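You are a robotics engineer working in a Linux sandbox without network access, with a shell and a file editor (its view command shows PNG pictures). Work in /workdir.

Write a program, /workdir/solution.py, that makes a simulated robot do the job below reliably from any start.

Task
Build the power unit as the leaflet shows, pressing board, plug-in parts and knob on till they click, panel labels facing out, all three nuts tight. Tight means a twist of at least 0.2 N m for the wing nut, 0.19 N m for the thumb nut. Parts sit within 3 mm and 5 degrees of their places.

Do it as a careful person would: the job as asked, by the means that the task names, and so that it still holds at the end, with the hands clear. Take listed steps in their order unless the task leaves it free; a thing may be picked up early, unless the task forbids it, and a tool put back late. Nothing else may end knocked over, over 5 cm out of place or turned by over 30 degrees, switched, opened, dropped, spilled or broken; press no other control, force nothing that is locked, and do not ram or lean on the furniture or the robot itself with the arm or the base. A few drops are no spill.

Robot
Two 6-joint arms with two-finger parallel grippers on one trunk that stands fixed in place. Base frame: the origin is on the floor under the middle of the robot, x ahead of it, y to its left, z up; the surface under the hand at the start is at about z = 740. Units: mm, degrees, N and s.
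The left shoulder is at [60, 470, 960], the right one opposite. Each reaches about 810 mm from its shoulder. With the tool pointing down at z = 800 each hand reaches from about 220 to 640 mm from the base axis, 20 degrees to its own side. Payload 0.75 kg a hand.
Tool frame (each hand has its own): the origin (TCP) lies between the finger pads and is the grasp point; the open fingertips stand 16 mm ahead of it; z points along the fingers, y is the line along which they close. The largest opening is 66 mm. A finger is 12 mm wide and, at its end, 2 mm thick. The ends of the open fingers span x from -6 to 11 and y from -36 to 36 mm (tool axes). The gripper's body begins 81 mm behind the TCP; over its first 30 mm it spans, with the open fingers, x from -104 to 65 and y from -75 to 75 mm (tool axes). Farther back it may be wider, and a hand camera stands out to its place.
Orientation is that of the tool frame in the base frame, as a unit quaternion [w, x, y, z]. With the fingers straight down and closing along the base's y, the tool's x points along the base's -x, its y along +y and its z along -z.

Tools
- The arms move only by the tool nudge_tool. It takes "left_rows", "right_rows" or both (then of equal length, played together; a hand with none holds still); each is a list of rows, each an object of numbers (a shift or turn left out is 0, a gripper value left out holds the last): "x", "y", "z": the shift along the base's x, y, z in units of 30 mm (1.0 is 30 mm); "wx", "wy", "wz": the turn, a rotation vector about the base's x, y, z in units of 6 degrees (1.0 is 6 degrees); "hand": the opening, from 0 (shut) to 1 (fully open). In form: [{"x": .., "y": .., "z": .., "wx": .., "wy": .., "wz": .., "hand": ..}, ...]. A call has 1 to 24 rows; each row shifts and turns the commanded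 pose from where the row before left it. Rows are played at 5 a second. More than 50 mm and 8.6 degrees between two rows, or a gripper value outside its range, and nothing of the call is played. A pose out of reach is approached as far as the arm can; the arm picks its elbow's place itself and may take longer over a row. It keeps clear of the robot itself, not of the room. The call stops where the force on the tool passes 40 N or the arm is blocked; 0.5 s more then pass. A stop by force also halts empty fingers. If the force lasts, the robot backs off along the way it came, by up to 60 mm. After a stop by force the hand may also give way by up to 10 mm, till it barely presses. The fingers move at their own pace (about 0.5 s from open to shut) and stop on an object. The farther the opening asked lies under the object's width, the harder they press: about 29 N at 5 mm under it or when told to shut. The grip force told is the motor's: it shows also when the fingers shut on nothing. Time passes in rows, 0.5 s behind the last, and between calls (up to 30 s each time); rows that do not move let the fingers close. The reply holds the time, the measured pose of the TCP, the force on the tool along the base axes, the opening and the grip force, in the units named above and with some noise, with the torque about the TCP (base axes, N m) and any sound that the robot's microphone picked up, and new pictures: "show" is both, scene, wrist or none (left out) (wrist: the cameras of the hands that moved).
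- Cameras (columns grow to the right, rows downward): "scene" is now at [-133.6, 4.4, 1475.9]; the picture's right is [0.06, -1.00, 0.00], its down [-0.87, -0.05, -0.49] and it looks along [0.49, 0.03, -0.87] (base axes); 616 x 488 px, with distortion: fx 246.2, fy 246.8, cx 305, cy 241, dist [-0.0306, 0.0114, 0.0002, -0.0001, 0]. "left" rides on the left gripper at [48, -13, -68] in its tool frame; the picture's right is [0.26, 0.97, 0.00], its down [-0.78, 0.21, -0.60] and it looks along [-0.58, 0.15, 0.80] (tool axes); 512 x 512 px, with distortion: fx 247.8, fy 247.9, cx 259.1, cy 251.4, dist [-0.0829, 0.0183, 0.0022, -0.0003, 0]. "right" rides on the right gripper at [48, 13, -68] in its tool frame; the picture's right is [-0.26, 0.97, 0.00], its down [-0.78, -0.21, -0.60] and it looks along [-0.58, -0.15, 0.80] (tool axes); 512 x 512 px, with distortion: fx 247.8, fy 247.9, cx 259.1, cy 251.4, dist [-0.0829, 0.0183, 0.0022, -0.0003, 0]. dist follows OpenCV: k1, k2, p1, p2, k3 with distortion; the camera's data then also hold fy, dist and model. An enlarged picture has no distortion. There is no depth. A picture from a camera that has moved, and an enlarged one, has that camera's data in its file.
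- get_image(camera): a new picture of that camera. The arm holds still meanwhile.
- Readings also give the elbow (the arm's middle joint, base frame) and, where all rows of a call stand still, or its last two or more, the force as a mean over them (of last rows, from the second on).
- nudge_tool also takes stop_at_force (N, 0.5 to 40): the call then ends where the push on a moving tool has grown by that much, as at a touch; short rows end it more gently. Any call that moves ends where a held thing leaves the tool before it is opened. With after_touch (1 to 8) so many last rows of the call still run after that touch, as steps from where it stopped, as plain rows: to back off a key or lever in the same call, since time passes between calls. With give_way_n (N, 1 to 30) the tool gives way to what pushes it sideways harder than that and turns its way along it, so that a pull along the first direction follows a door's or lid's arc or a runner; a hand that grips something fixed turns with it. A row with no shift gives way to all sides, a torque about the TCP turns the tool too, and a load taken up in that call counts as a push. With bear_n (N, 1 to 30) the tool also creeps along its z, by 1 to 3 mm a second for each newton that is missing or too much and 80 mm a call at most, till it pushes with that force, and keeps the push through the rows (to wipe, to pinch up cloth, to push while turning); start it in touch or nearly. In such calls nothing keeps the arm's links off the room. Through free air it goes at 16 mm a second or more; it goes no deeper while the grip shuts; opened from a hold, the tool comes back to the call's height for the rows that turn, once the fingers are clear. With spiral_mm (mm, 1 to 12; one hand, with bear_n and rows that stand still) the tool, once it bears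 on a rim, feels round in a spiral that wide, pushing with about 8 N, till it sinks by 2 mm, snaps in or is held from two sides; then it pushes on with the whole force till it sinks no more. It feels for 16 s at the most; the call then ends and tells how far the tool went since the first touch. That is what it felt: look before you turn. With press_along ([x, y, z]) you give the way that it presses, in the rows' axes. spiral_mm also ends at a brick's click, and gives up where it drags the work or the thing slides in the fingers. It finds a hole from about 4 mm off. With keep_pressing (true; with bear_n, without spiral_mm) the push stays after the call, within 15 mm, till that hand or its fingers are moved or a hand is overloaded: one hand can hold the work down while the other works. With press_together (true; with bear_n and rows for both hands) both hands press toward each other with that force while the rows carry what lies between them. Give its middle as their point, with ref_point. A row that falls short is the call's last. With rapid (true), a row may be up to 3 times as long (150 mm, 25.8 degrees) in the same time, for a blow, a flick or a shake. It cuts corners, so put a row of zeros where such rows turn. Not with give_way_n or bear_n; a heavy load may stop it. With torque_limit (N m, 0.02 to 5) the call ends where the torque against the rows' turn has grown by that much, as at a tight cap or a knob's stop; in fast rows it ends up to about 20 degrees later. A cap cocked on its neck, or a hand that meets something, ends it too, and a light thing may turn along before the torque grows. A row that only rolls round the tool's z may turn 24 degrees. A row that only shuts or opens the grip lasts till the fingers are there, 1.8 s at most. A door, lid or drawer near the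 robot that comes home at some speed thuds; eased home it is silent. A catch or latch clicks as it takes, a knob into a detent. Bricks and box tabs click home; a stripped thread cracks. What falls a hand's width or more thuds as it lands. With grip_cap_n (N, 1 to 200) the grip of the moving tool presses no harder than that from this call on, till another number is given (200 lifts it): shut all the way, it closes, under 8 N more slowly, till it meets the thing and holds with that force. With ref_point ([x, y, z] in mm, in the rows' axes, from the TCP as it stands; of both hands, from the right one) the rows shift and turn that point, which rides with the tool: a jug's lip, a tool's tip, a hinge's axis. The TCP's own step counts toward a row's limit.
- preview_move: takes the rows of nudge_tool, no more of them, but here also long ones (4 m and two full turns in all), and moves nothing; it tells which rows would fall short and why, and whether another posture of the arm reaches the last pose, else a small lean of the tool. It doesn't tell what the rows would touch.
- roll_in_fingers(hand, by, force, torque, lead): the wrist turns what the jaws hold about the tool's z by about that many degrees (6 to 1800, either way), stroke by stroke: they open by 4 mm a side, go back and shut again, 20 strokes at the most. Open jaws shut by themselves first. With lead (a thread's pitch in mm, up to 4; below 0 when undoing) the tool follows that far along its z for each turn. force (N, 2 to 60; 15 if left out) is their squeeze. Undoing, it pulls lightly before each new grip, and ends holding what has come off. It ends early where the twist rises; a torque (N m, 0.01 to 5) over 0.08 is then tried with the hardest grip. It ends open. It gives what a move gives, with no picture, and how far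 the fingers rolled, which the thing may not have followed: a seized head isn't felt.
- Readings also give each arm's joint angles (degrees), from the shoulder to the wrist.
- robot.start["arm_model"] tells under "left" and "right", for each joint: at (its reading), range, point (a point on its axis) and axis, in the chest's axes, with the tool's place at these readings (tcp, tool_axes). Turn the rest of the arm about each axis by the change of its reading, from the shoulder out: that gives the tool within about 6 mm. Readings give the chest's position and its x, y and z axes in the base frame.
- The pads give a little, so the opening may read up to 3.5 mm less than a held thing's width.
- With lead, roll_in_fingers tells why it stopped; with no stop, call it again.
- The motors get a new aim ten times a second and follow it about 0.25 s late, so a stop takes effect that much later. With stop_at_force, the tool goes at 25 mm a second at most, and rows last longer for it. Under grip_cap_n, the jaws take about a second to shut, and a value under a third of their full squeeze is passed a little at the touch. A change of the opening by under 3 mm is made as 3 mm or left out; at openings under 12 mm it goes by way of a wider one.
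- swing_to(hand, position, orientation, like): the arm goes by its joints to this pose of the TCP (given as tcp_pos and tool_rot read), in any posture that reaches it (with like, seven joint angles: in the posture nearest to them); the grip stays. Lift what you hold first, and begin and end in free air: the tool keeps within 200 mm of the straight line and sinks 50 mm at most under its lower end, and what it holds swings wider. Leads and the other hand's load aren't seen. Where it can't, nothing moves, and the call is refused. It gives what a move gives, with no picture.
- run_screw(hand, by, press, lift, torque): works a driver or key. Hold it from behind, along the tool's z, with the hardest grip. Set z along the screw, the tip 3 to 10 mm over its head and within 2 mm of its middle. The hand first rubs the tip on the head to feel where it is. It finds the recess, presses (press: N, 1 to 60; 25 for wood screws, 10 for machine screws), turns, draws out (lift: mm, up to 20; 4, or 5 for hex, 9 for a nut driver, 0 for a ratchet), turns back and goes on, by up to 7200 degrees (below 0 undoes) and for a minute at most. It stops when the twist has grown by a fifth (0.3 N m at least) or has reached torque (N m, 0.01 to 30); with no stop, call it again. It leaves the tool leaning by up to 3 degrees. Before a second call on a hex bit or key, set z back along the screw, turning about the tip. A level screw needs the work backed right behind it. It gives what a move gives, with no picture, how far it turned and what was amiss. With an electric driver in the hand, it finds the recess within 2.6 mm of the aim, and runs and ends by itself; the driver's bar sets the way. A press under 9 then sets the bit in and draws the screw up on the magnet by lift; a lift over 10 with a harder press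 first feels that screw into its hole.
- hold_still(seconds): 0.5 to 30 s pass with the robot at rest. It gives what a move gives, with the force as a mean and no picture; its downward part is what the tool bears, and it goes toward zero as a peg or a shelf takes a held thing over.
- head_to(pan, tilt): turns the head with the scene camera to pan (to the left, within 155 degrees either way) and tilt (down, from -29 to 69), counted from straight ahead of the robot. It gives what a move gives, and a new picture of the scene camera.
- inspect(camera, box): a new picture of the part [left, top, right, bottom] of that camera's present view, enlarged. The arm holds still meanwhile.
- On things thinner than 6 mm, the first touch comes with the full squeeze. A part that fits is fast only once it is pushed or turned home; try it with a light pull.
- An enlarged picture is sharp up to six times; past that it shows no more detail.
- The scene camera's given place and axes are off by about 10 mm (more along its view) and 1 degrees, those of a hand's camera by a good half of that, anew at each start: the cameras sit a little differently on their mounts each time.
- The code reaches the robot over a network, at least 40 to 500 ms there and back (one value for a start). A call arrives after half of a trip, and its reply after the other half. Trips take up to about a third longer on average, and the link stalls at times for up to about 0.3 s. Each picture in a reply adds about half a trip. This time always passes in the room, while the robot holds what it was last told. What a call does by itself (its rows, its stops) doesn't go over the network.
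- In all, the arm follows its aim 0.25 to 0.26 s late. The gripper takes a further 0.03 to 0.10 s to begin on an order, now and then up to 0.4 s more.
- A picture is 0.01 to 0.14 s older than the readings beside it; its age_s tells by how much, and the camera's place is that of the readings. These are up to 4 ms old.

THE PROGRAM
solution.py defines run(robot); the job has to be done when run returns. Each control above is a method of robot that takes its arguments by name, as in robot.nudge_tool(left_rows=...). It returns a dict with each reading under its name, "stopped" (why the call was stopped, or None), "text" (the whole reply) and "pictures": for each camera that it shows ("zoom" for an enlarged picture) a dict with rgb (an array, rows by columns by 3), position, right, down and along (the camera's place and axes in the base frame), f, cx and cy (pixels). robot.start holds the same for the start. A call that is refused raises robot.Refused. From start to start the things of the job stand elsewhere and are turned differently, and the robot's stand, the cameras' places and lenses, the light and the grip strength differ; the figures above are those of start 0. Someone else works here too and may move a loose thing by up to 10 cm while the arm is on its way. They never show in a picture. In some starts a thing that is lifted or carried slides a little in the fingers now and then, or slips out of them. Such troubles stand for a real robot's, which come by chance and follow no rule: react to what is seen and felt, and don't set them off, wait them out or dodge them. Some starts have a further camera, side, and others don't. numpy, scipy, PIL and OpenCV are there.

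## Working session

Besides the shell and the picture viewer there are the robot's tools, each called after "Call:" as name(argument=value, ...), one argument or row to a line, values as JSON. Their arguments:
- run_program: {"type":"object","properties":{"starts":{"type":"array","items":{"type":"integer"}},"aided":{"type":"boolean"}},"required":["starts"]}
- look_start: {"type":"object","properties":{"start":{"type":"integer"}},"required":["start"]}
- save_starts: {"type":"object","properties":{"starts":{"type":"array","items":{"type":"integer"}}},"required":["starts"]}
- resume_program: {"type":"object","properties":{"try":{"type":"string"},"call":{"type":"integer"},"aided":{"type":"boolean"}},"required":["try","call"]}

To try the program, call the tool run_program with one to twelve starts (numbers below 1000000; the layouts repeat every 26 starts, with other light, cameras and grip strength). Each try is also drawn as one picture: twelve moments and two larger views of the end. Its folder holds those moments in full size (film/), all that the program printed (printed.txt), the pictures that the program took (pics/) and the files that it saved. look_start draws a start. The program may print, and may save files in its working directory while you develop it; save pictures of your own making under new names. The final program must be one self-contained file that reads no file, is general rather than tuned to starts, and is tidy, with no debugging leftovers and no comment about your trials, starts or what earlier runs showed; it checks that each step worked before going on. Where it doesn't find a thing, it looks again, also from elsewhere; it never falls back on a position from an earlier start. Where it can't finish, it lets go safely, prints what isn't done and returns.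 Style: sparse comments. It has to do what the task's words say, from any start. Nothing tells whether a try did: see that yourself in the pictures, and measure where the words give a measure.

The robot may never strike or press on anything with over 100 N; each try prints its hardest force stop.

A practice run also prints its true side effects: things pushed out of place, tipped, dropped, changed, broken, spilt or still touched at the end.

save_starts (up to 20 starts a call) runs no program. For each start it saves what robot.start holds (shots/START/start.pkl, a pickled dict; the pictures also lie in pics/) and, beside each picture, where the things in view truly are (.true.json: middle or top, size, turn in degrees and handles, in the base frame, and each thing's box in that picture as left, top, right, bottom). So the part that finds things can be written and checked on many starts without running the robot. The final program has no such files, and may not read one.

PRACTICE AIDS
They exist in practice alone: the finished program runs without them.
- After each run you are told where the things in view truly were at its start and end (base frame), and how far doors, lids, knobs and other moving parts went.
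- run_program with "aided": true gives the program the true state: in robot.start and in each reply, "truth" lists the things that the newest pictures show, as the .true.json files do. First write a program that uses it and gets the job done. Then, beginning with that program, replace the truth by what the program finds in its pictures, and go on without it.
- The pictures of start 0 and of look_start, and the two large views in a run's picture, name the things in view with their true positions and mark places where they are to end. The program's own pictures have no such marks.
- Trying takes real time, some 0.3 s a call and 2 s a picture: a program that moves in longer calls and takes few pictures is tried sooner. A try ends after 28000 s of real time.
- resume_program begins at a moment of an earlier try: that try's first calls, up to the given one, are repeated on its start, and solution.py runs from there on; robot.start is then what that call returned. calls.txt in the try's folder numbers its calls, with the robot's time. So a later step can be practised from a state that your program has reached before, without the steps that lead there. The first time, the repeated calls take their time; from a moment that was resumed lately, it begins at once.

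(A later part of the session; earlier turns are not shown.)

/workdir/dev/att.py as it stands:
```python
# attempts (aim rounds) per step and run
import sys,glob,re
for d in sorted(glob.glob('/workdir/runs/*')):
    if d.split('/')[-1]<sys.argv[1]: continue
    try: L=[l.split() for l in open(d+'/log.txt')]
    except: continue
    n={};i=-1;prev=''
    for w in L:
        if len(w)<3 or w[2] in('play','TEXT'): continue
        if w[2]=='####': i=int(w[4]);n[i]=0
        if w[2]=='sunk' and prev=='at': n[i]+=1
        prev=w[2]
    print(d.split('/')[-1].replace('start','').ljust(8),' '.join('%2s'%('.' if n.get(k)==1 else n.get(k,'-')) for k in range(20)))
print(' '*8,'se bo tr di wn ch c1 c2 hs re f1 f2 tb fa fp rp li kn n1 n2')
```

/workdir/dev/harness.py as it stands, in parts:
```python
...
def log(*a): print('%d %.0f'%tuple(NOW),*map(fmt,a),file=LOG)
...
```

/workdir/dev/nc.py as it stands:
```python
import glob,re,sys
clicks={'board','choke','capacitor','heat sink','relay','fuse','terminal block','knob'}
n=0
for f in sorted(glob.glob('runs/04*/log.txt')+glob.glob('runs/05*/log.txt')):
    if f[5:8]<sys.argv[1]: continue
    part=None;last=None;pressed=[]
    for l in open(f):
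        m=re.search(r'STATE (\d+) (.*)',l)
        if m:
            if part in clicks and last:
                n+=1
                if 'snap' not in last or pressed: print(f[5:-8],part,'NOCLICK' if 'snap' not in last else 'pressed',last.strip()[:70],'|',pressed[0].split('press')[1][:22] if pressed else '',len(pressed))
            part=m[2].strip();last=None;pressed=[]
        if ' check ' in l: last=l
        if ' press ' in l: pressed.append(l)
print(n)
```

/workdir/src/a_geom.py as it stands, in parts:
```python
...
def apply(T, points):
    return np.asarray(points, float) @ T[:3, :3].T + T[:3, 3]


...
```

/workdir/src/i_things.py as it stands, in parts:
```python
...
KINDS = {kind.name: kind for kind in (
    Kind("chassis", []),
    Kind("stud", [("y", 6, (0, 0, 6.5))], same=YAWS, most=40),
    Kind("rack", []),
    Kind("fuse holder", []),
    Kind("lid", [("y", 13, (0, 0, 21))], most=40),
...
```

```bash
cd /workdir && cat src/h_find.py | sed -n 1,60p; cat src/b_shape.py | sed -n 1,131p
```

```text
# ---------------------------------------------------------------- finding things by their colours

def likeness_table():
    """For each colour code, how much it looks like each colour of the palette in any shade."""
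    look = (np.indices((32, 32, 32)).reshape(3, -1).T * 8 + 3.5) @ OPPONENT.T
    tint, own = look[:, None, 1:] / (look[:, None, :1] + 0.12), LOOKS[:, 1:] / (LOOKS[:, :1] + 0.12)
    strength = norm(own, axis=1)
    paler = ((tint - own) * unit(own)).sum(2)
    aside = norm(tint - own - paler[..., None] * unit(own), axis=2)
    shade = np.log(np.maximum(look[:, :1] + 0.1, 0.16) / (LOOKS[:, 0] + 0.1))
    off = ((paler / (0.15 + 0.2 * np.maximum(strength - 0.4, 0))) ** 2 + (aside / (0.14 + 0.03 * strength)) ** 2
           + (np.maximum(abs(shade + 0.17) - 0.38, 0) / 0.15) ** 2)
    return np.float32(np.vstack([1 / (1 + (off / 2.5) ** 2), np.zeros(len(LOOKS))]))


LIKENESS = likeness_table()
HIDDEN = len(LIKENESS) - 1
SIDES = dict(x=(1, 0, 0), y=(0, 1, 0), z=(0, 0, 1), Y=(0, -1, 0), Z=(0, 0, -1), d=(0, 1, -1))
SECOND_GUESSES = [[(20, 0), (-20, 0), (45, 0), (-45, 0), (90, 0)], [(180, 0), (0, -20), (0, 20), (0, -45), (0, 45), (180, 0)]]


def tint_of(colours):
    """How blue and how green colours are, whatever their brightness."""
    r, g, b = colours.T
    return np.c_[(b - r) / (b + r), 1 - (0.45 * r + 0.55 * b) / g]


def find_bench_tint(views):
    """The tint of the bench in the pictures of one camera."""
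    points, tints = np.mgrid[240:600:10, -300:700:10, BENCH:BENCH + 1].reshape(3, -1).T, []
    for view in views:
        pixels = view.project(points)
        u, v = np.int32(pixels[view.inside(pixels, 1)]).T
        tints.append(tint_of(view.rgb[v, u][finger_mask(view)[v, u]] + 1.0))
    tints = np.vstack(tints)
    return np.median(tints[tints[:, 0] > np.percentile(tints[:, 0], 35)], 0)


def colour_codes(view):
    """The picture's colours, balanced by the blue of the bench, with the fingers hidden."""
    if view.codes is None:
        sample = np.float32(view.rgb[::4, ::4]).reshape(-1, 3) + 1
        blue = (abs(tint_of(sample) - view.arm.bench_tint) < (0.09, 0.05)).all(1) & (sample[:, 1] > 60)
        if blue.mean() > 0.06:
            view.arm.balance = np.float32(PALETTE["bench"] / np.median(sample[blue], 0))
        level = np.uint16(np.minimum(cv2.GaussianBlur(view.rgb, (0, 0), 0.6) * view.arm.balance, 255)) >> 3
        view.codes = np.where(finger_mask(view), level @ np.uint16([1024, 32, 1]), np.uint16(HIDDEN))
    return view.codes


def codes_at(view, codes, points):
    pixels = view.project(points)
    u, v = np.moveaxis(np.clip(np.rint(pixels), 0, view.size - 1).astype(int), -1, 0)
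    return np.where(view.inside(pixels, 1), codes[v, u], HIDDEN)


def pixels_on(view, shape, T, count, margin=0.0):
    corners = view.project(apply(T, shape.corners))


# ---------------------------------------------------------------- shapes made of convex solids

PALETTE = dict(
    bench=(110, 140, 170), black=(42, 42, 44), white=(205, 203, 195), metal=(170, 170, 170),
    grey=(122, 124, 124), teal=(45, 110, 125), pcb=(40, 100, 50), cream=(200, 190, 165),
    pink=(210, 125, 145), yellow=(203, 170, 48), copper=(146, 77, 32), navy=(42, 55, 117),
    red=(208, 55, 47), green=(58, 152, 88), orange=(226, 126, 40), brass=(161, 136, 60),
    ink=(65, 65, 65), finger=(40, 40, 40))
COLOUR = {name: i for i, name in enumerate(PALETTE)}
OPPONENT = np.array([[0.4, 0.4, 0.2], [1.3, -1.3, 0], [0.65, 0.65, -1.3]], np.float32) / 255
LOOKS = np.array(list(PALETTE.values()), np.float32) @ OPPONENT.T


class Solid:
    """A convex solid between two polygons. Only its edges named in `use` are looked for:
    b(ottom), t(op), s(ide)."""

    def __init__(self, bottom, top, colour, use="bts"):
        self.bottom, self.top = np.array(bottom, float), np.array(top, float)
        self.colour, self.use = colour, use

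    def at(self, T):
        return Solid(apply(T, self.bottom), apply(T, self.top), self.colour, self.use)


def prism(outline, z0, z1, colour, use="bts", top=None):
    low, high = np.array(outline, float), np.array(outline if top is None else top, float)
    return Solid(np.c_[low, np.full(len(low), z0)], np.c_[high, np.full(len(low), z1)], colour, use)


def rect(w, d, x=0.0, y=0.0):
    return np.array([(-w, -d), (w, -d), (w, d), (-w, d)]) / 2 + (x, y)


def circle(r, x=0.0, y=0.0):
    n = 32 if r > 17 else 24 if r > 5.2 else 14
    a = np.arange(n) * 2 * np.pi / n
    return np.c_[np.cos(a), np.sin(a)] * r * (1 + 3.3 / n ** 2) + (x, y)


def keyed(w, d, cut):
    a, b = w / 2, d / 2
    return [(-a, -b), (a, -b), (a, b - cut), (a - cut, b), (-a, b)]


def blunted(w, d, cut):
    a, b = w / 2, d / 2
    half = np.array([(cut - a, -b), (a - cut, -b), (a, cut - b), (a, b - cut)])
    return np.vstack([half, -half])


def block(x0, x1, y0, y1, z0, z1, colour, use="bts"):
    return prism([(x0, y0), (x1, y0), (x1, y1), (x0, y1)], z0, z1, colour, use)


class Shape:
    """Solids joined. One with a row of fins or vents looks much the same when shifted along x by its `repeats`."""

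    repeats = ()

    def __init__(self, solids):
        self.solids = solids
        planes, first, colours, edges, balls = [], [], [], [], []
        for s in solids:
            lo, hi, n, k = s.bottom, s.top, len(s.bottom), len(colours)
            lo2, hi2 = np.roll(lo, -1, 0), np.roll(hi, -1, 0)
            normals = unit(np.vstack([np.cross(hi2 - lo, hi - lo2),
                                      np.cross(lo, lo2).sum(0), np.cross(hi, hi2).sum(0)]))
            through = np.vstack([(lo + lo2 + hi + hi2) / 4, lo.mean(0), hi.mean(0)])
            middle = through[-2:].mean(0)
            normals *= np.sign(((through - middle) * normals).sum(1))[:, None]
            planes.append(np.c_[normals, -(normals * through).sum(1)])
            first.append(k)
            colours += [COLOUR[s.colour]] * (n + 2)
            balls.append(np.r_[middle, norm(np.vstack([lo, hi]) - middle, axis=1).max()])
            for i in range(n):
                if "b" in s.use:
                    edges.append((*lo[i], *lo2[i], k + i, k + n, 0))
                if "t" in s.use:
                    edges.append((*hi[i], *hi2[i], k + i, k + n + 1, 0))
                if "s" in s.use:
                    edges.append((*lo[i], *hi[i], k + i, k + (i - 1) % n, n > 10))
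        self.planes = np.vstack(planes)
        self.first = np.r_[first, len(colours)]
        self.colours, self.balls = np.array(colours), np.array(balls)
        edges = np.array(edges).reshape(-1, 9)
        self.a, self.b = edges[:, :3], edges[:, 3:6]
        self.faces, self.smooth = edges[:, 6:8].astype(int), edges[:, 8] > 0
        self.corners = np.vstack([np.vstack([s.bottom, s.top]) for s in solids])
        self.low, self.high = self.corners.min(0), self.corners.max(0)
        self.middle = (self.low + self.high) / 2
        self.radius = norm(self.corners - self.middle, axis=1).max()

    def cast(self, origin, rays):
        """Distance along each unit ray to the shape, and the face that it meets."""
        depth, face = np.full(len(rays), np.inf), np.zeros(len(rays), int)
        to = self.balls[:, :3] - origin
        near = (to * to).sum(1)[:, None] - (to @ rays.T) ** 2 < self.balls[:, 3:] ** 2
        height = self.planes[:, :3] @ origin + self.planes[:, 3]
        for s in np.flatnonzero(near.any(1)):
            i, own = np.flatnonzero(near[s]), slice(self.first[s], self.first[s + 1])
            slope = rays[i] @ self.planes[own, :3].T + 1e-12
            t = -height[own] / slope
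            entering = np.where(slope < 0, t, -np.inf)
            enter = entering.max(1)
            hit = (enter < np.where(slope > 0, t, np.inf).min(1)) & (enter > 0) & (enter < depth[i])
            depth[i[hit]], face[i[hit]] = enter[hit], entering[hit].argmax(1) + own.start
        return depth, face

    def distance(self, points):
        """A lower bound of each point's distance from the shape; negative inside."""
        height = points @ self.planes[:, :3].T + self.planes[:, 3]
        return np.maximum.reduceat(height, self.first[:-1], axis=1).min(1)


def cast(bodies, origin, rays):
    """Depth, colour, normal and body index where the rays meet the (shape, pose) bodies."""
    depth, colour = np.full(len(rays), np.inf), np.zeros(len(rays), int)
    normal, who = np.tile(UP, (len(rays), 1)), np.full(len(rays), -1)
    for k, (shape, T) in enumerate(bodies):
        to = apply(T, shape.middle) - origin
        i = np.flatnonzero(to @ to - (rays @ to) ** 2 < shape.radius ** 2)
        if len(i):
            d, face = shape.cast(apply(inv(T), origin), rays[i] @ T[:3, :3])
            hit = d < depth[i]
            i, face = i[hit], face[hit]
            depth[i], colour[i], who[i] = d[hit], shape.colours[face], k
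            normal[i] = shape.planes[face, :3] @ T[:3, :3].T
    return depth, colour, normal, who
```

```bash
cd /workdir && sed -n '61,$p' src/h_find.py; grep -n '"seat"\|"knob"\|"thumb nut"\|"disc"\|"transformer"' src/c_parts.py | cut -c1-260; python3 - <<'E'
exec(open('dev/env.py').read())
for n,k in KINDS.items():
    print(n,[(np.round(r[2,:3],1).tolist(),round(apply(r,k.shape.corners)[:,2].min(),1)) for r in k.rests if abs(apply(r,k.shape.corners)[:,2].min())>.1])
E
```

```text
    low, high = (np.clip(c, 0, view.size - 1) for c in (corners.min(0) - margin, corners.max(0) + margin))
    step = max(1, int(np.sqrt(np.prod(high - low) / count)))
    return np.mgrid[int(low[0]):int(high[0]) + 1:step, int(low[1]):int(high[1]) + 1:step].reshape(2, -1).T


def agreement(views, shape, T, others=()):
    """The share of the shape's pixels that have its colours."""
    good, total = 0.0, 10.0
    for view in views:
        pixels = pixels_on(view, shape, T, 500)
        _, colour, _, who = cast([(shape, T), *others], view.pose[:3, 3], view.rays(pixels))
        codes = colour_codes(view)[pixels[:, 1], pixels[:, 0]]
        shown = (who == 0) & (codes != HIDDEN)
        good, total = good + LIKENESS[codes[shown], colour[shown]].sum(), total + shown.sum()
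    return good / total


def evidence(view, shape, poses, others):
    """For each of several like poses, the area (sq mm) in which colours and edges speak for it alone."""
    pixels = pixels_on(view, shape, poses[0], 9000, 4)
    scale, codes = view.scale(apply(poses[0], shape.middle)), colour_codes(view)[pixels[:, 1], pixels[:, 0]]
    colours = np.array([cast([(shape, T), *others], view.pose[:3, 3], view.rays(pixels))[1] for T in poses])
    telling = (colours != colours[0]).any(0)
    area = LIKENESS[codes[telling], colours[:, telling]].sum(1) * np.ptp(pixels, axis=0).prod() / len(pixels) / scale ** 2
    lines = [Outline(view, shape, T, [*others, *view.hand], 5000) for T in poses]
    places = [line.place(T)[0] for line, T in zip(lines, poses)]
    edges = np.zeros(len(poses))
    for k, (line, T) in enumerate(zip(lines, poses)):
        own = np.max([KDTree(other).query(places[k])[0] for other in places], 0) > max(0.6 * scale, 2.5)
        error, strength, _ = line.match(T, 4, 1, 3)
        edges[k] = (line.weight * own) @ (strength / (1 + (error / 2.5) ** 4) - 0.4) * 2.5 / scale
    log("evidence", area, edges)  #D
    return area + edges


def grounded(shape, T):
    """The pose in which the shape, turned so, touches z = 0 with its middle over the origin."""
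    return shift(-np.r_[apply(T, shape.middle)[:2], apply(T, shape.corners)[:, 2].min()]) @ T


def rests(shape, sides):
    """The poses in which the shape lies on z = 0 with one of these sides up."""
    poses, faces = [], ConvexHull(shape.corners).equations
    for side in sides:
        face = faces[np.argmax((faces[:, :3] @ SIDES[side]) / (faces[:, :3] @ shape.middle + faces[:, 3]))]
        poses.append(np.eye(4) if side == "z" else grounded(shape, turn(Rotation.align_vectors(UP, -face[:3])[0].as_rotvec())))
    return poses


def disk(radius):
    return cv2.getStructuringElement(cv2.MORPH_ELLIPSE, (2 * radius + 1,) * 2)


def grown(mask, cells):
    return (cv2.dilate if cells > 0 else cv2.erode)(np.uint8(mask), disk(abs(cells))) > 0


class Finder:
    """Searches a set of views for things that lie on the bench."""

    CELLS = np.moveaxis(np.mgrid[140:900:4, -700:1000:4], 0, -1).astype(float)

    def __init__(self, views):
        self.views, self.known, self.sweeps = views, [], {}
        self.codes = [colour_codes(view).copy() for view in views]
        self.random = np.random.default_rng(0)
        share, seen = self.sweep(0, LIKENESS[:, COLOUR["bench"]])
        self.bare = (share > 0.45) & (seen > 0.3)

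    def bench(self):
        """The cells of the bench, and those of them that large things cover or hide."""
        _, labels, stats, _ = cv2.connectedComponentsWithStats(cv2.morphologyEx(np.uint8(self.bare), cv2.MORPH_OPEN, disk(2)))
        open_top, top = np.uint8(labels == 1 + stats[1:, 4].argmax()), np.zeros(labels.shape, np.uint8)
        cv2.fillConvexPoly(top, cv2.convexHull(cv2.findNonZero(open_top)), 1)
        return top > 0, open_top > 0

    def covered(self):
        """The cells under the things that are explained."""
        eye = np.array([500, 150, 1e5])
        points = np.c_[self.CELLS.reshape(-1, 2), np.full(self.CELLS.size // 2, BENCH)]
        return cast(self.known, eye, unit(points - eye))[3].reshape(self.bare.shape) >= 0

    def sweep(self, z, table):
        """For each cell of the plane z over the bench, the mean of the table over the views that show it."""
        if z not in self.sweeps:
            points, layers = np.dstack([self.CELLS, np.full(self.CELLS.shape[:2], BENCH + z)]).reshape(-1, 3), []
            for view in self.views:
                pixels, to = view.project(points), points - view.pose[:3, 3]
                cells = np.flatnonzero(view.inside(pixels, 1) & (-to[:, 2] > 0.45 * norm(to, axis=1)))
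                weight = np.minimum(-to[cells, 2] / norm(to[cells], axis=1) ** 2 * 400, 1.5)
                layers.append((cells, np.int32(np.rint(pixels[cells]) @ (1, view.size[0])), np.float32(weight)))
            self.sweeps[z] = layers
        total, seen = np.zeros((2, self.CELLS.size // 2), np.float32)
        for codes, (cells, pixels, weight) in zip(self.codes, self.sweeps[z]):
            codes = codes.ravel()[pixels]
            total[cells] += weight * table[codes]
            seen[cells] += weight * (codes != HIDDEN)
        return (total / (seen + 0.3)).reshape(self.CELLS.shape[:2]), seen.reshape(self.CELLS.shape[:2])

    def explain(self, shape, T, wholly=False):
        """Hides the pixels that this thing accounts for."""
        self.known.append((shape, T))
        for view, codes in zip(self.views, self.codes):
            v, u = np.mgrid[1.5:view.size[1]:4, 1.5:view.size[0]:4]
            _, colour, _, who = cast([(shape, T)], view.pose[:3, 3], view.rays(np.c_[u.ravel(), v.ravel()]))
            for c in np.unique(colour[who == 0]):
                area = cv2.dilate(np.uint8((who == 0) & (colour == c)).reshape(u.shape), np.ones((3, 3)))
                area = cv2.resize(area, tuple(view.size), interpolation=cv2.INTER_NEAREST) > 0
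                codes[area] = np.where(wholly | (LIKENESS[codes[area], c] > 0.15), HIDDEN, codes[area])

    def best_views(self, shape, T, count):
        points = apply(T, shape.middle + np.vstack([np.eye(3), -np.eye(3)]) * (shape.high - shape.low) * 0.35)
        worth = [np.mean(codes_at(view, codes, points) != HIDDEN) ** 2 * view.scale(points.mean(0))
                 for view, codes in zip(self.views, self.codes)]
        return [i for i in np.argsort(worth)[:-count - 1:-1] if worth[i] > 0.25 * max(worth)]

    def peaks(self, shape, points, colours, area, count):
        shares = np.bincount(colours, minlength=len(LOOKS)) / len(colours)
        share = self.sweep(int(np.clip(round(np.median(points[:, 2]) / 8), 0, 10)) * 8,
                           (LIKENESS * np.sqrt(shares / shares.max())).max(1))[0] * area
        size = np.sqrt(points[:, :2].std(0).prod()) / 4
        heat = cv2.GaussianBlur(share, (0, 0), size) - 0.7 * cv2.GaussianBlur(share, (0, 0), 2.5 * size)
        if shape.radius < 50:
            heat *= np.minimum(2 * cv2.GaussianBlur(np.float32(self.bare), (0, 0), 0.35 * shape.radius), 1) ** 2
        least = max(0.3 * heat.max(), 0.02)
        while count and heat.max() > least:
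            peak = self.CELLS.reshape(-1, 2)[heat.argmax()]
            heat[norm(self.CELLS - peak, axis=2) < 1.2 * shape.radius] = 0
            count -= 1
            yield peak

    def lay(self, shape, rest, surface, peak):
        """The place and turn near the peak in which the surface's colours are matched best."""
        points, normals, colours = surface
        middle = np.r_[points[:, :2].mean(0), 0]
        chosen = self.best_views(shape, shift(np.r_[peak, BENCH] - middle) @ rest, 7)
        weights = np.bincount(colours)[colours] ** -0.3
        wide = np.array([0.2 * shape.radius + 2] * 2 + [0.4])
        tries = np.c_[peak + wide[:2] * self.random.normal(size=(300, 2)) * 0.6, np.linspace(0, 2 * np.pi, 300)]
        for narrow in (0.5, 0.3, 0.15, 0.07, 0):
            R = Rotation.from_rotvec(tries[:, 2:] * UP).as_matrix().transpose(0, 2, 1)
            world = (points - middle) @ R + np.c_[tries[:, :2], np.full(len(R), BENCH)][:, None]
            good, total = 0.0, 0.2 * weights.sum()
            for i in chosen:
                codes = codes_at(self.views[i], self.codes[i], world)
                facing = weights * (((normals @ R) * (self.views[i].pose[:3, 3] - world)).sum(2) > 20)
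                good += (LIKENESS[codes, colours] * facing).sum(1)
                total += (np.where(codes == HIDDEN, 0.15, 1) * facing).sum(1)
            score = good / total + np.zeros(len(tries))
            best = tries[np.argsort(-score)[:12]]
            tries = np.repeat(best, 10, 0) + narrow * wide * self.random.normal(size=(120, 3))
            tries[::10] = best
        return score.max(), shift(*best[0, :2], BENCH) @ rz(best[0, 2]) @ shift(-middle) @ rest

    def surface(self, shape, rest):
        found = []
        for a in np.arange(5) * 72 * DEG + 0.3:
            eye = 1000 * np.array([np.cos(a), np.sin(a), 1.3])
            rays = unit(apply(rest, self.random.uniform(shape.low - 3, shape.high + 3, (45, 3))) - eye)
            depth, colour, normal, who = cast([(shape, rest)], eye, rays)
            found.append((eye + rays[who == 0] * depth[who == 0, None], normal[who == 0], colour[who == 0]))
        return [np.concatenate(x) for x in zip(*found)]

    def find(self, shape, lying, area):
        """Fits of the shape in different cells of the area, the best first."""
        laid, found, count = [], [], 8 if shape.radius < 50 else 4
        for rest in lying:
            surface = self.surface(shape, rest)
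            laid += [self.lay(shape, rest, surface, peak) for peak in self.peaks(shape, surface[0], surface[2], area, count)]
        laid.sort(key=lambda x: -x[0])
        fits = [self.refine(shape, T) for score, T in laid[:count] if score > 0.6 * laid[0][0]]
        fits.sort(key=lambda f: -f.score)
        if fits and (shape.radius > 70 or fits[0].score < 0.6):
            for yaw, along in SECOND_GUESSES[int(shape.radius > 70)]:
                T = about(apply(fits[0].pose, shape.middle), rz(yaw * DEG)) @ fits[0].pose @ shift(along, 0, 0)
                fits[0] = best_of((fits[0], self.refine(shape, T)))
        for f in fits:
            if all(norm(apply(f.pose, shape.middle) - apply(g.pose, shape.middle)) > 15 for g in found):
                found.append(f)
        return found

    def refine(self, shape, T, prior=spread(15, 1.5, 0.3, 20)):
        views = [self.views[i] for i in self.best_views(shape, T, 4)]
        f = fit(views, shape, T, prior, self.known, catch=3 + shape.radius / 15, count=250)
        f.score = float(np.sqrt(f.score * agreement(views, shape, f.pose, self.known)))
        return f


def find_leaflet(views, matches):
    """The leaflet's pose, from the leaning plane on which most of the matched features lie."""
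    T, (i, j) = np.array([view.pose for view in views]), matches[:, :2].T.astype(int)
    a, b = np.einsum("nij,nj->ni", T[i, :3, :3], matches[:, 2:5]), np.einsum("nij,nj->ni", T[j, :3, :3], matches[:, 5:])
    base, normal = T[j, :3, 3] - T[i, :3, 3], np.cross(a, b)
    points = T[i, :3, 3] + a * ((np.cross(base, b) * normal).sum(1) / (norm(normal, axis=1) ** 2 + 1e-9))[:, None]
    points = points[(abs((unit(normal) * base).sum(1)) < 1.5) & (norm(normal, axis=1) > 0.15)
                    & (abs(points - (700, 150, BENCH + 180)) < (300, 600, 160)).all(1)] - BENCH * UP
    best = []
    for yaw in np.arange(-45, 45, 0.5) * DEG:
        p = apply(rz(-yaw), points)
        p[:, 0] -= p[:, 2] / np.tan(LEAFLET_LEAN)
        near = abs(p[:, None, 0] - p[:, 0]) < 3
        if near.sum(1).max(initial=0) > len(best):
            best, facing = p[near[near.sum(1).argmax()]], yaw
    if len(best) > 30:
        return rz(facing) @ shift(best[:, 0].mean(), np.percentile(best[:, 1], (1, 99)).mean(), BENCH)
116:    "seat": [rod(27, 0, 3, "white"), rod(9.9, 3, 15, "white"), spot(circle(3.4), 15, "grey")],
117:    "transformer": [rod(23, 0, 3, "copper", "", r_top=26.3), rod(26.3, 3, 7.7, "copper", "s"), rod(27.3, 7.7, 21.2, "yellow"),
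119:    "disc": [rod(23, 0, 9, "black"), spot(circle(3.4), 9, "ink")],
133:    "knob": [rod(12.1, 0, 17, "orange"), rod(3.4, -0.05, 0, "copper", "b")],
134:    "thumb nut": [rod(7.5, 0, 4, "brass", "b"), rod(12.6, 4, 13.8, "brass"), rod(3.35, -0.05, 13.85, "ink", "bt")],
chassis []
stud []
rack []
fuse holder []
lid []
board []
front panel []
rear panel []
fuse []
transformer []
seat []
relay []
capacitor []
terminal block []
knob []
choke []
thumb nut []
disc []
fan []
heat sink []
wing nut []
```

```bash
cd /workdir && cat > /tmp/rs.py <<'E'
import glob,re,collections,numpy as np
R=collections.defaultdict(list)
for d in sorted(glob.glob('runs/04[3-9]_*')):
    tr={}
    for l in open(d+'/trace.txt'):
        g=re.findall(r'\[(.*?)\]',l);tr[int(l.split()[0])]=(float(g[0].split()[2]),float(g[1].split()[2]))
    for l in open(d+'/log.txt'):
        w=l.split()
        if '== pick' in l: nm=w[4]
        if len(w)>2 and w[2]=='grip': n=int(w[0])
        if len(w)>2 and w[2]=='put' and n and n in tr and n+1 in tr: R[nm].append((round(tr[n+1][1]-tr[n][1],1),d[5:],n));n=0
for k,v in R.items(): v.sort();print(k,len(v),np.median([x[0] for x in v]),v[:3])
E
python3 /tmp/rs.py; python3 dev/nc.py 049 | cut -c1-170 | head -30; python3 dev/att.py 049 | cut -c1-150
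```

```text
seat 43 17.9 [(16.2, '043_start48', 63), (16.3, '044_start57', 63), (16.7, '044_start63', 63)]
board 70 17.25 [(0.5, '049_start336', 194), (0.6, '049_start319', 108), (3.9, '049_start337', 387)]
transformer 54 14.8 [(11.9, '043_start43', 222), (12.6, '044_start57', 106), (12.7, '044_start69', 226)]
disc 52 18.65 [(15.2, '043_start48', 219), (15.3, '044_start57', 323), (16.4, '043_start49', 222)]
wing 66 19.2 [(16.9, '046_start210', 333), (17.1, '049_start314', 217), (17.6, '043_start47', 305)]
choke 62 18.35 [(15.4, '049_start337', 891), (15.5, '049_start322', 618), (15.7, '043_start35', 576)]
capacitor 168 18.8 [(14.4, '049_start322', 679), (15.8, '043_start48', 707), (16.5, '049_start319', 646)]
heat 72 18.4 [(14.9, '043_start35', 766), (15.4, '044_start64', 775), (15.8, '049_start333', 870)]
relay 78 18.5 [(15.7, '044_start63', 762), (16.4, '043_start35', 846), (16.5, '044_start64', 813)]
fuse 95 27.1 [(4.3, '043_start39', 1190), (15.8, '046_start210', 814), (16.0, '043_start39', 1130)]
terminal 86 18.65 [(16.1, '049_start319', 993), (16.3, '043_start47', 1058), (16.3, '049_start320', 953)]
fan 68 18.5 [(15.5, '049_start322', 1165), (16.4, '044_start72', 1131), (16.5, '043_start48', 1129)]
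front 48 30.75 [(27.7, '046_start207', 86), (28.1, '045_start63', 1096), (28.6, '043_start41', 1080)]
rear 49 31.2 [(18.3, '046_start201', 258), (29.2, '049_start319', 1147), (29.6, '044_start67', 1197)]
lid 48 15.350000000000001 [(12.3, '044_start72', 1445), (12.7, '044_start72', 1508), (12.9, '044_start72', 1374)]
knob 64 18.6 [(0.1, '046_start208', 408), (15.2, '049_start318', 1216), (16.0, '049_start320', 1177)]
thumb 118 18.15 [(12.0, '044_start53', 1614), (13.9, '043_start48', 1729), (14.2, '043_start48', 1905)]
89
049_312   0  -  -  -  -  -  -  -  -  -  -  -  -  -  -  -  -  -  -  -
049_314   .  .  .  .  .  .  .  .  .  .  .  .  .  .  .  .  .  .  .  .
049_316   .  .  .  .  .  .  .  .  .  .  .  .  .  .  .  .  .  .  .  .
049_318   .  .  .  .  .  .  .  .  .  .  .  .  .  .  .  .  .  .  .  .
049_319   .  .  .  .  .  .  .  .  .  .  2  .  .  .  .  .  .  .  .  .
049_320   .  .  .  .  .  .  .  .  .  .  .  .  .  .  .  .  .  .  .  .
049_322   .  .  .  .  .  .  .  .  .  .  .  .  .  .  .  .  .  .  .  .
049_330   0  -  -  -  -  -  -  -  -  -  -  -  -  -  -  -  -  -  -  -
049_333   .  .  .  .  .  .  .  .  .  .  2  .  .  .  .  .  .  .  .  .
049_335   .  .  .  .  .  .  .  .  .  .  .  .  .  .  .  .  .  .  .  .
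049_336   .  .  -  -  -  -  -  -  -  -  -  -  -  -  -  -  -  -  -  -
049_337  10  .  .  .  .  .  .  .  .  .  .  .  .  .  .  4  .  .  .  .
         se bo tr di wn ch c1 c2 hs re f1 f2 tb fa fp rp li kn n1 n2
```

```bash
cd /workdir && awk '$1>=106 && $1<=112' runs/049_start319/trace.txt | cut -c1-150; cut -d' ' -f1,3- runs/049_start319/log.txt | awk '$1>=98 && $1<=114'|cut -c1-100;  awk '$1>=386 && $1<=391' runs/049_start337/trace.txt | cut -c1-150; cut -d' ' -f1,3- runs/049_start337/log.txt | grep -v " play \| drag \| held " | awk '$1>=57 && $1<=330' | cut -c1-75 | head -90
```

```text
106 r 2 [0.1 -2.3 -7.6] [552.8 -19.9 759.8] [49.3 64.7 43.2 -27.7 53.0 -124.8] [-1.3 0.1 3.8] 33.9
107 r 2 [-1.5 -3.6 -4.9] [551.8 -22.1 753.5] [49.3 64.5 45.0 -28.6 51.4 -123.6] [7.3 10.8 5.5] 33.3
108 r 2 [0.0 0.0 0.0] [551.7 -21.9 753.2] [49.3 64.4 45.1 -28.7 51.2 -123.6] [7.2 10.2 6.1] 23.1
109 r 3 [-1.8 -1.0 18.2] [547.0 -27.0 753.8] [49.3 63.2 47.1 -28.4 51.6 -123.9] [12.5 14.8 -6.4] 23.1
111 r 5 [-92.6 11.9 30.4] [454.5 -21.6 779.3] [59.0 56.2 55.9 -33.4 64.5 -94.9] [8.4 14.7 -7.3] 23.1
102 sight board 0.84 0.60 468 [-0.1 -0.3 -1.0 0.3 0.1 -0.1]
107 at [0.4 1.5 -1.5 0.4 -0.8 0.1]
108 grip 23.10 32.90
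110 held 0.77 442 [0.8 -0.6 0.1 0.4 1.0 0.2] 23.10
110 put 2.77 False [460.0 -20.0 740.0]
112 held 0.78 449 [-0.0 -0.0 -0.0 0.0 -0.0 -0.0] 23.10
386 r 1 [0.6 -0.8 -3.2] [590.0 -88.2 755.3] [42.3 63.5 45.8 -24.9 52.9 -114.6] [-8.7 -6.8 7.7] 33.4
387 r 2 [0.0 0.0 0.0] [590.1 -87.9 753.9] [42.3 63.7 45.8 -24.9 52.7 -114.6] [-7.1 -4.0 6.2] 23.2
388 r 3 [0.6 1.6 36.7] [586.4 -95.0 757.8] [42.0 62.5 47.0 -24.2 54.1 -115.2] [5.1 4.8 -7.8] 23.2
391 r 39 [-117.5 72.5 35.2] [453.4 -13.7 795.7] [38.5 52.6 59.7 36.4 58.7 100.4] [5.5 5.4 -4.3] 23.2
58 sight seat 0.78 0.97 627 [0.4 -0.6 -0.3 0.2 -0.0 -2.2]
62 at [-1.3 1.7 0.4 -0.0 0.3 -0.2]
63 grip 18.40 32.80
65 put 0.82 True [598.6 119.7 746.1]
68 unit 0.71 520 [-0.0 0.2 -0.2 0.1 0.2 -0.1]
72 unit 0.71 480 [0.1 0.2 0.0 -0.0 -0.1 0.1]
73 at [-0.4 -0.2 -2.6 -0.1 0.3 0.0]
75 sunk [-0.2 -0.4 50.9 -0.2 0.2 0.1]
76 wiggled [-2.3 0.5 46.9 0.6 0.7 -0.2]
77 sunk [-1.8 0.1 46.9 0.4 0.6 -0.1]
78 wiggled [-2.4 1.5 43.0 0.9 0.9 -0.4]
81 sunk [-2.1 1.0 38.7 0.8 0.9 -0.3]
82 wiggled [-2.3 1.1 34.4 1.1 1.1 -0.7]
83 sunk [-2.2 1.2 34.4 1.1 1.1 -0.7]
84 wiggled [-1.9 1.2 33.9 1.3 1.1 -1.0]
86 anchor [-2.0 -0.0 0.4 0.1 -6.5 0.1]
87 unit 0.71 532 [-1.2 0.3 0.0 0.1 0.1 0.1]
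91 unit 0.74 510 [0.1 -0.2 -0.0 -0.1 -0.1 -0.0]
92 at [-1.6 0.1 -1.4 0.4 0.6 -0.2]
98 at [0.8 2.2 -2.6 0.3 0.7 0.9]
104 at [0.5 3.2 -2.6 0.6 0.5 0.4]
105 sunk [0.4 3.1 52.4 0.6 0.5 0.5]
106 wiggled [1.2 2.1 52.2 0.8 0.3 0.3]
109 unit 0.75 543 [0.0 0.1 -0.3 -0.0 0.0 -0.0]
115 unit 0.72 491 [0.1 -0.1 0.0 -0.0 -0.0 -0.0]
117 at [1.7 2.5 -2.2 0.4 0.4 0.9]
121 at [-1.3 2.6 -1.9 0.8 0.9 -0.3]
125 at [2.0 2.5 -3.2 1.3 1.1 0.8]
127 sunk [4.1 1.4 51.6 0.9 0.6 0.9]
128 wiggled [5.7 0.1 51.4 0.8 0.2 0.7]
131 unit 0.75 537 [-0.4 -0.0 0.1 0.0 -0.0 0.0]
137 unit 0.72 494 [0.1 -0.0 0.0 0.0 -0.0 0.0]
138 at [-2.0 1.2 -2.0 0.2 1.3 0.4]
143 at [1.5 0.7 -1.2 -0.2 -0.1 0.0]
148 at [-0.0 -1.8 6.7 -0.2 0.1 -0.0]
151 sunk [-0.2 -1.9 56.5 -0.2 -0.2 -0.1]
152 wiggled [-2.0 -8.8 52.4 -0.2 -0.1 -0.8]
154 sunk [-1.5 -8.7 52.3 -0.1 -0.1 -0.7]
155 wiggled [-3.9 -12.8 52.3 0.2 0.2 -1.4]
157 anchor [0.1 -0.0 -0.6 -0.2 0.3 -0.2]
158 unit 0.79 529 [-0.6 0.6 -0.3 0.2 0.3 0.1]
162 unit 0.72 486 [0.7 -0.7 -0.0 -0.2 -0.3 -0.1]
163 at [1.1 1.9 -2.2 1.0 1.4 0.6]
167 at [-2.1 2.3 -1.7 1.2 1.6 0.5]
171 at [3.1 2.4 -2.0 0.7 0.9 0.7]
173 sunk [5.6 2.4 52.6 0.7 0.6 0.7]
174 wiggled [7.7 0.8 52.2 0.6 -0.1 0.6]
177 unit 0.73 524 [-0.3 0.1 0.2 -0.0 -0.0 -0.0]
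183 unit 0.74 508 [0.1 -0.0 0.1 -0.0 0.1 -0.0]
184 at [2.0 -1.4 3.3 0.1 0.0 0.0]
188 at [0.8 -1.1 -2.3 0.0 0.1 0.1]
192 at [0.1 -1.2 2.4 0.1 0.4 -0.5]
194 sunk [0.5 -2.7 52.8 -0.1 0.2 -0.5]
195 wiggled [1.5 -4.0 52.7 0.0 0.0 -1.0]
198 unit 0.71 540 [-0.1 0.3 0.1 0.1 0.1 0.0]
202 unit 0.74 510 [-0.0 -0.1 0.0 -0.1 -0.1 -0.0]
203 at [-1.5 2.8 1.8 0.5 1.3 0.3]
207 at [-1.0 -1.0 -1.3 0.1 0.6 0.6]
211 at [0.1 0.3 -1.4 0.2 0.2 0.0]
213 sunk [3.3 -1.8 52.7 -0.0 -0.2 0.1]
214 wiggled [4.1 -1.4 52.5 0.2 -0.1 0.1]
217 unit 0.71 531 [0.2 0.0 -0.1 -0.0 0.1 -0.0]
222 unit 0.73 510 [-0.1 -0.1 -0.2 0.0 -0.1 0.0]
223 at [0.8 -0.4 1.0 -0.4 0.3 0.1]
227 at [-0.5 0.4 -2.0 0.4 0.1 0.3]
228 sunk [-1.6 1.0 53.0 0.2 -0.1 0.3]
229 wiggled [-3.6 0.0 53.1 0.4 0.0 -0.3]
230 !!! TROUBLE the seat does not go in
231 == aside seat
231 put 1.19 False [460.0 324.0 740.0]
239 down [-2.3 -1.2 -0.4 -0.1 -0.3 -0.2]
242 == pick seat 1.08 left 20 20.02
244 sight seat 0.77 0.97 624 [-2.9 -1.1 -0.3 0.1 0.0 -7.0]
248 at [-1.5 -0.5 -1.0 0.3 0.0 -0.2]
249 grip 17.80 33.00
251 put 0.81 True [597.3 120.3 745.5]
254 unit 0.73 504 [-0.1 0.5 0.1 0.1 0.1 -0.0]
258 unit 0.70 479 [0.2 -0.6 0.3 -0.1 -0.1 0.1]
259 at [-0.2 0.4 2.8 0.2 0.2 -0.4]
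260 sunk [0.6 -0.3 57.5 0.0 0.0 -0.4]
261 wiggled [-1.0 0.3 52.1 0.2 0.4 -0.6]
262 sunk [-1.0 0.3 52.1 0.2 0.4 -0.6]
263 wiggled [-1.4 0.5 48.6 0.3 0.7 -0.7]
265 sunk [-0.9 0.1 46.4 0.2 0.6 -0.7]
266 wiggled [-1.5 1.8 42.0 0.5 0.9 -0.6]
267 sunk [-1.5 1.8 42.1 0.5 0.8 -0.5]
268 wiggled [-1.6 2.0 38.5 0.5 0.8 -0.7]
270 sunk [-1.6 1.8 35.8 0.3 0.7 -0.7]
271 wiggled [-2.4 1.6 32.4 0.4 0.7 -1.1]
272 sunk [-2.4 1.6 32.4 0.3 0.7 -0.8]
```

```bash
cd /workdir && cat > /tmp/rs2.py <<'E'
import glob,re,collections,numpy as np
out=[]
for d in sorted(glob.glob('runs/04[2-9]_*')):
    tr={}
    for l in open(d+'/trace.txt'):
        g=re.findall(r'\[(.*?)\]',l);tr[int(l.split()[0])]=(l.split()[1],np.array(g[1].split(),float),np.array(g[2].split(),float))
    cur=None
    for l in open(d+'/log.txt'):
        w=l.split()
        if '#### STATE' in l: cur=dict(d=d[5:].replace('start',''),nm=' '.join(w[5:]),n=0,last='');out.append(cur)
        if cur and len(w)>2:
            if w[2]=='sunk' and cur['last']=='at':
                cur['n']+=1;s,p,q=tr[int(w[0])];cur.setdefault('r',round(np.hypot(p[0]-60,p[1]-(470 if s=='l' else -470))));cur.setdefault('el',round(q[2]));cur['s']=s
            if w[2] in('at','sunk','wiggled'): cur['last']=w[2]
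out=[o for o in out if o['n']]
for lo,hi in((0,48),(48,52),(52,56),(56,60),(60,70),(70,200)):
    x=[o for o in out if lo<=o['el']<hi];print(lo,hi,len(x),'mean %.2f'%np.mean([o['n'] for o in x]),[(o['d'],o['nm'][:5],o['s'],o['r'],o['n']) for o in x if o['n']>2][:8])
print([(o['d'],o['nm'][:5],o['s'],o['r'],o['el'],o['n']) for o in out if o['r']>615])
E
python3 /tmp/rs2.py; cat src/e_arm.py | sed -n '60,$p'; cat src/j_plan.py | sed -n '60,$p'
```

```text
0 48 32 mean 1.19 [('043_43', 'rear ', 'l', 583, 5)]
48 52 59 mean 1.59 [('043_39', 'rear ', 'l', 581, 4), ('043_48', 'thumb', 'r', 636, 16), ('046_210', 'fuse', 'l', 579, 6), ('049_337', 'seat', 'l', 642, 10)]
52 56 50 mean 1.16 [('043_39', 'fuse', 'l', 631, 4), ('044_55', 'thumb', 'r', 557, 4)]
56 60 59 mean 1.20 [('042_3', 'fuse', 'l', 586, 3), ('044_55', 'fuse', 'r', 590, 3), ('044_57', 'board', 'l', 589, 3), ('049_337', 'rear ', 'l', 552, 4)]
60 70 142 mean 1.54 [('043_43', 'thumb', 'r', 575, 4), ('044_72', 'lid', 'l', 570, 13), ('046_202', 'rear ', 'l', 536, 4), ('046_204', 'knob', 'l', 520, 48), ('046_205', 'rear ', 'l', 535, 3), ('046_207', 'rear ', 'l', 538, 4), ('046_210', 'fuse', 'l', 553, 5)]
70 200 512 mean 1.16 [('042_1', 'relay', 'l', 520, 6), ('042_13', 'thumb', 'l', 461, 3), ('042_20', 'lid', 'l', 493, 5), ('042_3', 'relay', 'l', 494, 4), ('042_3', 'fan', 'l', 446, 6), ('042_3', 'thumb', 'l', 476, 3), ('042_5', 'thumb', 'l', 435, 8), ('043_35', 'thumb', 'l', 385, 5)]
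[('042_1', 'board', 'r', 671, 43, 1), ('042_11', 'heat ', 'l', 618, 46, 1), ('042_121', 'board', 'r', 670, 48, 1), ('042_13', 'seat', 'l', 620, 58, 1), ('042_13', 'board', 'l', 638, 51, 1), ('042_13', 'trans', 'l', 619, 47, 1), ('042_13', 'disc', 'l', 622, 52, 1), ('042_13', 'fuse', 'r', 634, 50, 2), ('042_13', 'knob', 'r', 623, 59, 2), ('042_20', 'board', 'r', 677, 43, 1), ('042_3', 'board', 'r', 661, 48, 1), ('042_5', 'seat', 'l', 647, 44, 1), ('042_5', 'trans', 'l', 644, 48, 1), ('042_5', 'disc', 'l', 644, 49, 1), ('042_9', 'board', 'r', 664, 46, 1), ('042_9', 'knob', 'r', 616, 61, 1), ('043_35', 'board', 'r', 662, 49, 1), ('043_39', 'seat', 'l', 621, 56, 1), ('043_39', 'board', 'l', 639, 48, 1), ('043_39', 'trans', 'l', 622, 44, 1), ('043_39', 'disc', 'l', 620, 50, 1), ('043_39', 'fuse', 'l', 631, 52, 4), ('043_43', 'board', 'r', 675, 52, 1), ('043_43', 'fuse', 'l', 632, 55, 2), ('043_43', 'knob', 'r', 635, 52, 1), ('043_48', 'thumb', 'r', 636, 51, 16), ('043_49', 'seat', 'l', 627, 58, 1), ('043_49', 'trans', 'l', 624, 59, 1), ('043_49', 'disc', 'l', 628, 57, 1), ('044_53', 'board', 'r', 672, 44, 1), ('044_55', 'board', 'r', 661, 45, 1), ('044_57', 'seat', 'l', 644, 49, 1), ('044_57', 'trans', 'l', 645, 46, 1), ('044_57', 'disc', 'l', 646, 47, 1), ('044_63', 'heat ', 'l', 617, 48, 1), ('044_65', 'seat', 'l', 621, 51, 1), ('044_65', 'board', 'l', 638, 49, 1), ('044_65', 'trans', 'l', 621, 46, 1), ('044_65', 'disc', 'l', 620, 52, 1), ('044_65', 'knob', 'r', 626, 56, 1), ('044_65', 'thumb', 'r', 640, 48, 1), ('044_69', 'board', 'r', 646, 44, 1), ('044_72', 'board', 'r', 677, 43, 2), ('044_74', 'thumb', 'r', 629, 56, 1), ('046_209', 'board', 'r', 672, 45, 1), ('046_211', 'board', 'r', 662, 46, 1), ('049_335', 'seat', 'l', 623, 60, 1), ('049_335', 'trans', 'l', 624, 58, 1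), ('049_335', 'disc', 'l', 626, 58, 1), ('049_336', 'board', 'r', 678, 51, 1), ('049_337', 'seat', 'l', 642, 49, 10), ('049_337', 'trans', 'l', 636, 53, 1), ('049_337', 'disc', 'l', 636, 54, 1)]
    the shoulder's seat (6), the camera's mount (6), the joints' zeros (6), sag (6) and runout (12)."""

    SPREAD = np.r_[[2.5] * 3, [0.4 * DEG] * 3, [0.5] * 3, [0.3 * DEG] * 3, np.array([1, 1, 1, 3, 3, 3]) * DEG,
                   np.array([0.01, 0.08, 0.08, 0.2, 0.2, 0.5]) * DEG / 1000, [0.25 * DEG] * 12]

    def __init__(self, side):
        self.shoulder, self.mount, self.errors = shift(SHOULDERS[side]), MOUNTS[side], np.zeros(len(self.SPREAD))
        self.shunned = []

    @property
    def base(self):
        return moved(self.shoulder, self.errors[:6])

    @property
    def eye(self):
        return moved(self.mount, self.errors[6:12])

    def causes(self, q):
        return np.array([np.ones(6), gravity(chain(self.shoulder, q)), np.sin(q), np.cos(q)])

    def bent(self, q):
        return (self.causes(q) * self.errors[12:].reshape(4, 6)).sum(0)

    def tool(self, q):
        return chain(self.base, q + self.bent(q))[-1]

    def rough_joints(self, T):
        return joints_for(inv(self.base) @ T) - self.errors[12:18]

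    def joints(self, T):
        q = self.rough_joints(T)
        return q + self.errors[12:18] - self.bent(q)

    def strain(self, tools):
        """How awkward it is to come down on these poses; infinite out of reach, and higher where the arm has failed."""
        q, above = self.rough_joints(tools), self.rough_joints(raised(tools, 60))
        elbow, pitch = np.moveaxis(np.minimum(q, above)[..., (2, 4)], -1, 0) / DEG
        room = np.minimum(slack(q), slack(above)) / DEG
        cost = ((np.maximum(55 - elbow, 0) / 25) ** 3 + (np.maximum(35 - pitch, 0) / 30) ** 2
                + np.maximum(6 - room, 0) / 20 + np.maximum(elbow - 120, 0) / 50 + 0.01 * q[..., 5] ** 2)
        for T in self.shunned:
            cost += np.exp(-(((tools - T)[..., :3, :] / (0.4, 0.4, 0.4, 50)) ** 2).sum((-1, -2)))
        return np.where(room > 0, cost, np.inf)

    def camera(self, q):
        """The camera's pose, and its motion per error."""
        frames = chain(self.base, q + self.bent(q))
        T = frames[-1] @ self.eye
        J, seat = jacobian(frames, T[:3, 3]), np.eye(6)
        seat[:3, 3:] = -skew(T[:3, 3] - frames[0, :3, 3])
        return T, np.hstack([seat, np.kron(np.eye(2), frames[-1, :3, :3]), *[J * c for c in self.causes(q)]])
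        extra += 0.3 * tilt + 1.2 * tilt ** 2 + 15 * np.maximum(tilt - 53 * DEG, 0)
        table[p, :, g] = cost + (extra + 5 * tools[:, 2, 1] ** 2)[:, None]
    return table


def cells_of(points):
    x, y = np.moveaxis(np.rint((points[..., :2] - Finder.CELLS[0, 0]) / 4).astype(int), -1, 0)
    return np.clip(x, 0, Finder.CELLS.shape[0] - 1), np.clip(y, 0, Finder.CELLS.shape[1] - 1)


def room_in(free):
    """Each cell's distance from the nearest one that is not free."""
    return 4 * cv2.distanceTransform(np.uint8(free), cv2.DIST_L2, 5)


def meets(footprints, things):
    """Whether each of the things is in the way of each set of points."""
    return np.array([norm((footprints - thing.middle)[..., :2], axis=-1).min(-1) < thing.shape.radius + 12
                     for thing in things]).reshape(len(things), *footprints.shape[:-2])


def dragged(pose, stud, way, length):
    """The unit's poses as it is pulled along by a stud, about every 10 mm."""
    poses, steps, gyration = [pose], int(abs(length) / 10.01) + 1, 110
    for _ in range(steps):
        lever = np.cross(UP, poses[-1][:3, :3] @ stud) / gyration
        slip = way - lever * (lever @ way) / (1 + lever @ lever)
        poses.append(moved(poses[-1], length / steps * np.r_[slip, 0, 0, lever @ slip / gyration]))
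    return np.array(poses)


Pick = namedtuple("Pick", "cost arm approach grasp width")
Pull = namedtuple("Pull", "cost arm tool move blockers poses")


class Route:
    """The cheapest ways for a part to its goal, with stops on the bench to change hand or grip."""

    def __init__(self, arms, kind, relief, goals):
        self.arms, self.kind, self.relief, self.goals = arms, kind, relief, goals
        self.stops, self.worth = np.zeros((0, len(kind.same), 4, 4)), np.zeros(0)
        self.ahead = self.goal_costs(goals, kind.grasps, kind.widths, 0.15).min(0, initial=np.inf) + 3 * kind.prices

    def costs(self, *how):
        return grasp_costs(self.arms, self.relief, *how)

    def goal_costs(self, goals, grasps, widths, askew):
        return 3 * self.costs(goals, grasps, widths, True, askew) + 8 * (-grasps[:, 2, 2] < np.cos(self.kind.last * DEG))

    def add_stops(self, free, rests, near, crowd=()):
        """Lets the part be set down in the free cells, rather near these points and away from the crowd.
        With no goal, it stays there."""
        kind, cells = self.kind, Finder.CELLS
        room = room_in(free & (self.relief.height(cells, True) == 0))
        turned = np.array([rz(2 * np.pi * k / YAWS) @ rest for rest in rests
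                           for k in range(YAWS // len(kind.same) if abs(rest[2, 2]) > 0.9 else YAWS)])
        detour = sum(norm(cells - point[:2], axis=2) ** 2 for point in near) ** 0.5
        merit = np.minimum(room, kind.shape.radius + 35) - 0.06 * detour
        between = np.clip(700 - np.max([norm(cells - at[:2], axis=2) for at in SHOULDERS.values()], 0), 0, 110)
        merit[(room < np.sort(kind.shape.high - kind.shape.low)[1] / 2 + 7) | ~within_reach(cells, 620)] = -np.inf
        stops, prices = [], []
        for bonus in cycle((between, 0)):
            if merit.max() == -np.inf or len(stops) >= 30 * len(turned):
                break
            spot = np.unravel_index((merit + bonus).argmax(), merit.shape)
            merit[norm(cells - cells[spot], axis=2) < (20 if kind.shape.radius > 70 else 45)] = -np.inf
            poses = shift(*cells[spot], BENCH) @ turned
            gaps, crowding = room[cells_of(posed(poses, kind.hull))].min(1), meets(posed(poses, kind.hull), crowd).sum(0)
            stops += list(poses[gaps > 7])
            prices += list(0.8 + 4 / gaps[gaps > 7] + 1.5 * crowding[gaps > 7] + detour[spot] / 3000)
        self.stops = np.reshape(stops, (-1, 1, 4, 4)) @ kind.same
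        table = self.costs(self.stops.reshape(-1, 4, 4), kind.grasps, kind.widths, False)
        table = table.reshape(*self.stops.shape[:2], *table.shape[1:]).min(1) + kind.prices
        onward = self.ahead if len(self.goals) else 0
        for _ in range(5):
            self.worth = prices + (table + onward).min((1, 2))
            np.minimum(self.ahead, (table + self.worth[:, None, None]).min(0, initial=np.inf), out=self.ahead)

    def pick(self, pose):
        """The best way to begin from this pose. If need be, the fingers meet the part higher up, or askew and turn it."""
        kind, best = self.kind, Pick(np.inf, None, None, None, 0)
        for lift, a in product((0, 3), np.array([0, 12, -12, 24, -24, 33, -33]) * DEG):
            if best.cost > self.ahead.min() + 2 + 4 * abs(a) + lift:
                turned = raised(about(apply(pose, kind.shape.middle), rz(a)) @ pose, lift)
                across = kind.widths / np.cos(a) + 16 * np.tan(abs(a))
                total = (self.costs(turned @ kind.same, kind.grasps, across, True, kind.askew) + self.ahead
                         + np.where(across < 62, 4 * abs(a) + lift, np.inf))
                s, arm, g = np.unravel_index(total.argmin(), total.shape)
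                grasp = kind.same[s] @ kind.grasps[g]
                if total.min() < best.cost:
                    best = Pick(total.min(), self.arms[arm], inv(pose) @ turned @ grasp, grasp, kind.widths[g])
        return best

    def put(self, arm, grasp, width):
        """The cost of the best pose for the part held so, that pose, and whether it is the goal."""
        a, stops, worth = self.arms.index(arm), self.stops.reshape(-1, 4, 4), np.repeat(self.worth, len(self.kind.same))
        held, total = (grasp[None], np.array([width])), np.inf
        for grace in (0, 2, 5):
            at_goals = self.goal_costs(raised(self.goals, min(grace, 2)), *held, 0.3)[:, a, 0]
            at_stops = self.costs(raised(stops, grace), *held, False, 0.4)[:, a, 0] + worth
            total = np.minimum(total, 0.4 * grace + np.r_[at_goals, at_stops, np.inf])
        best = total.argmin()
        return total[best], np.concatenate([self.goals, stops, [np.eye(4)]])[best], best < len(self.goals)
```

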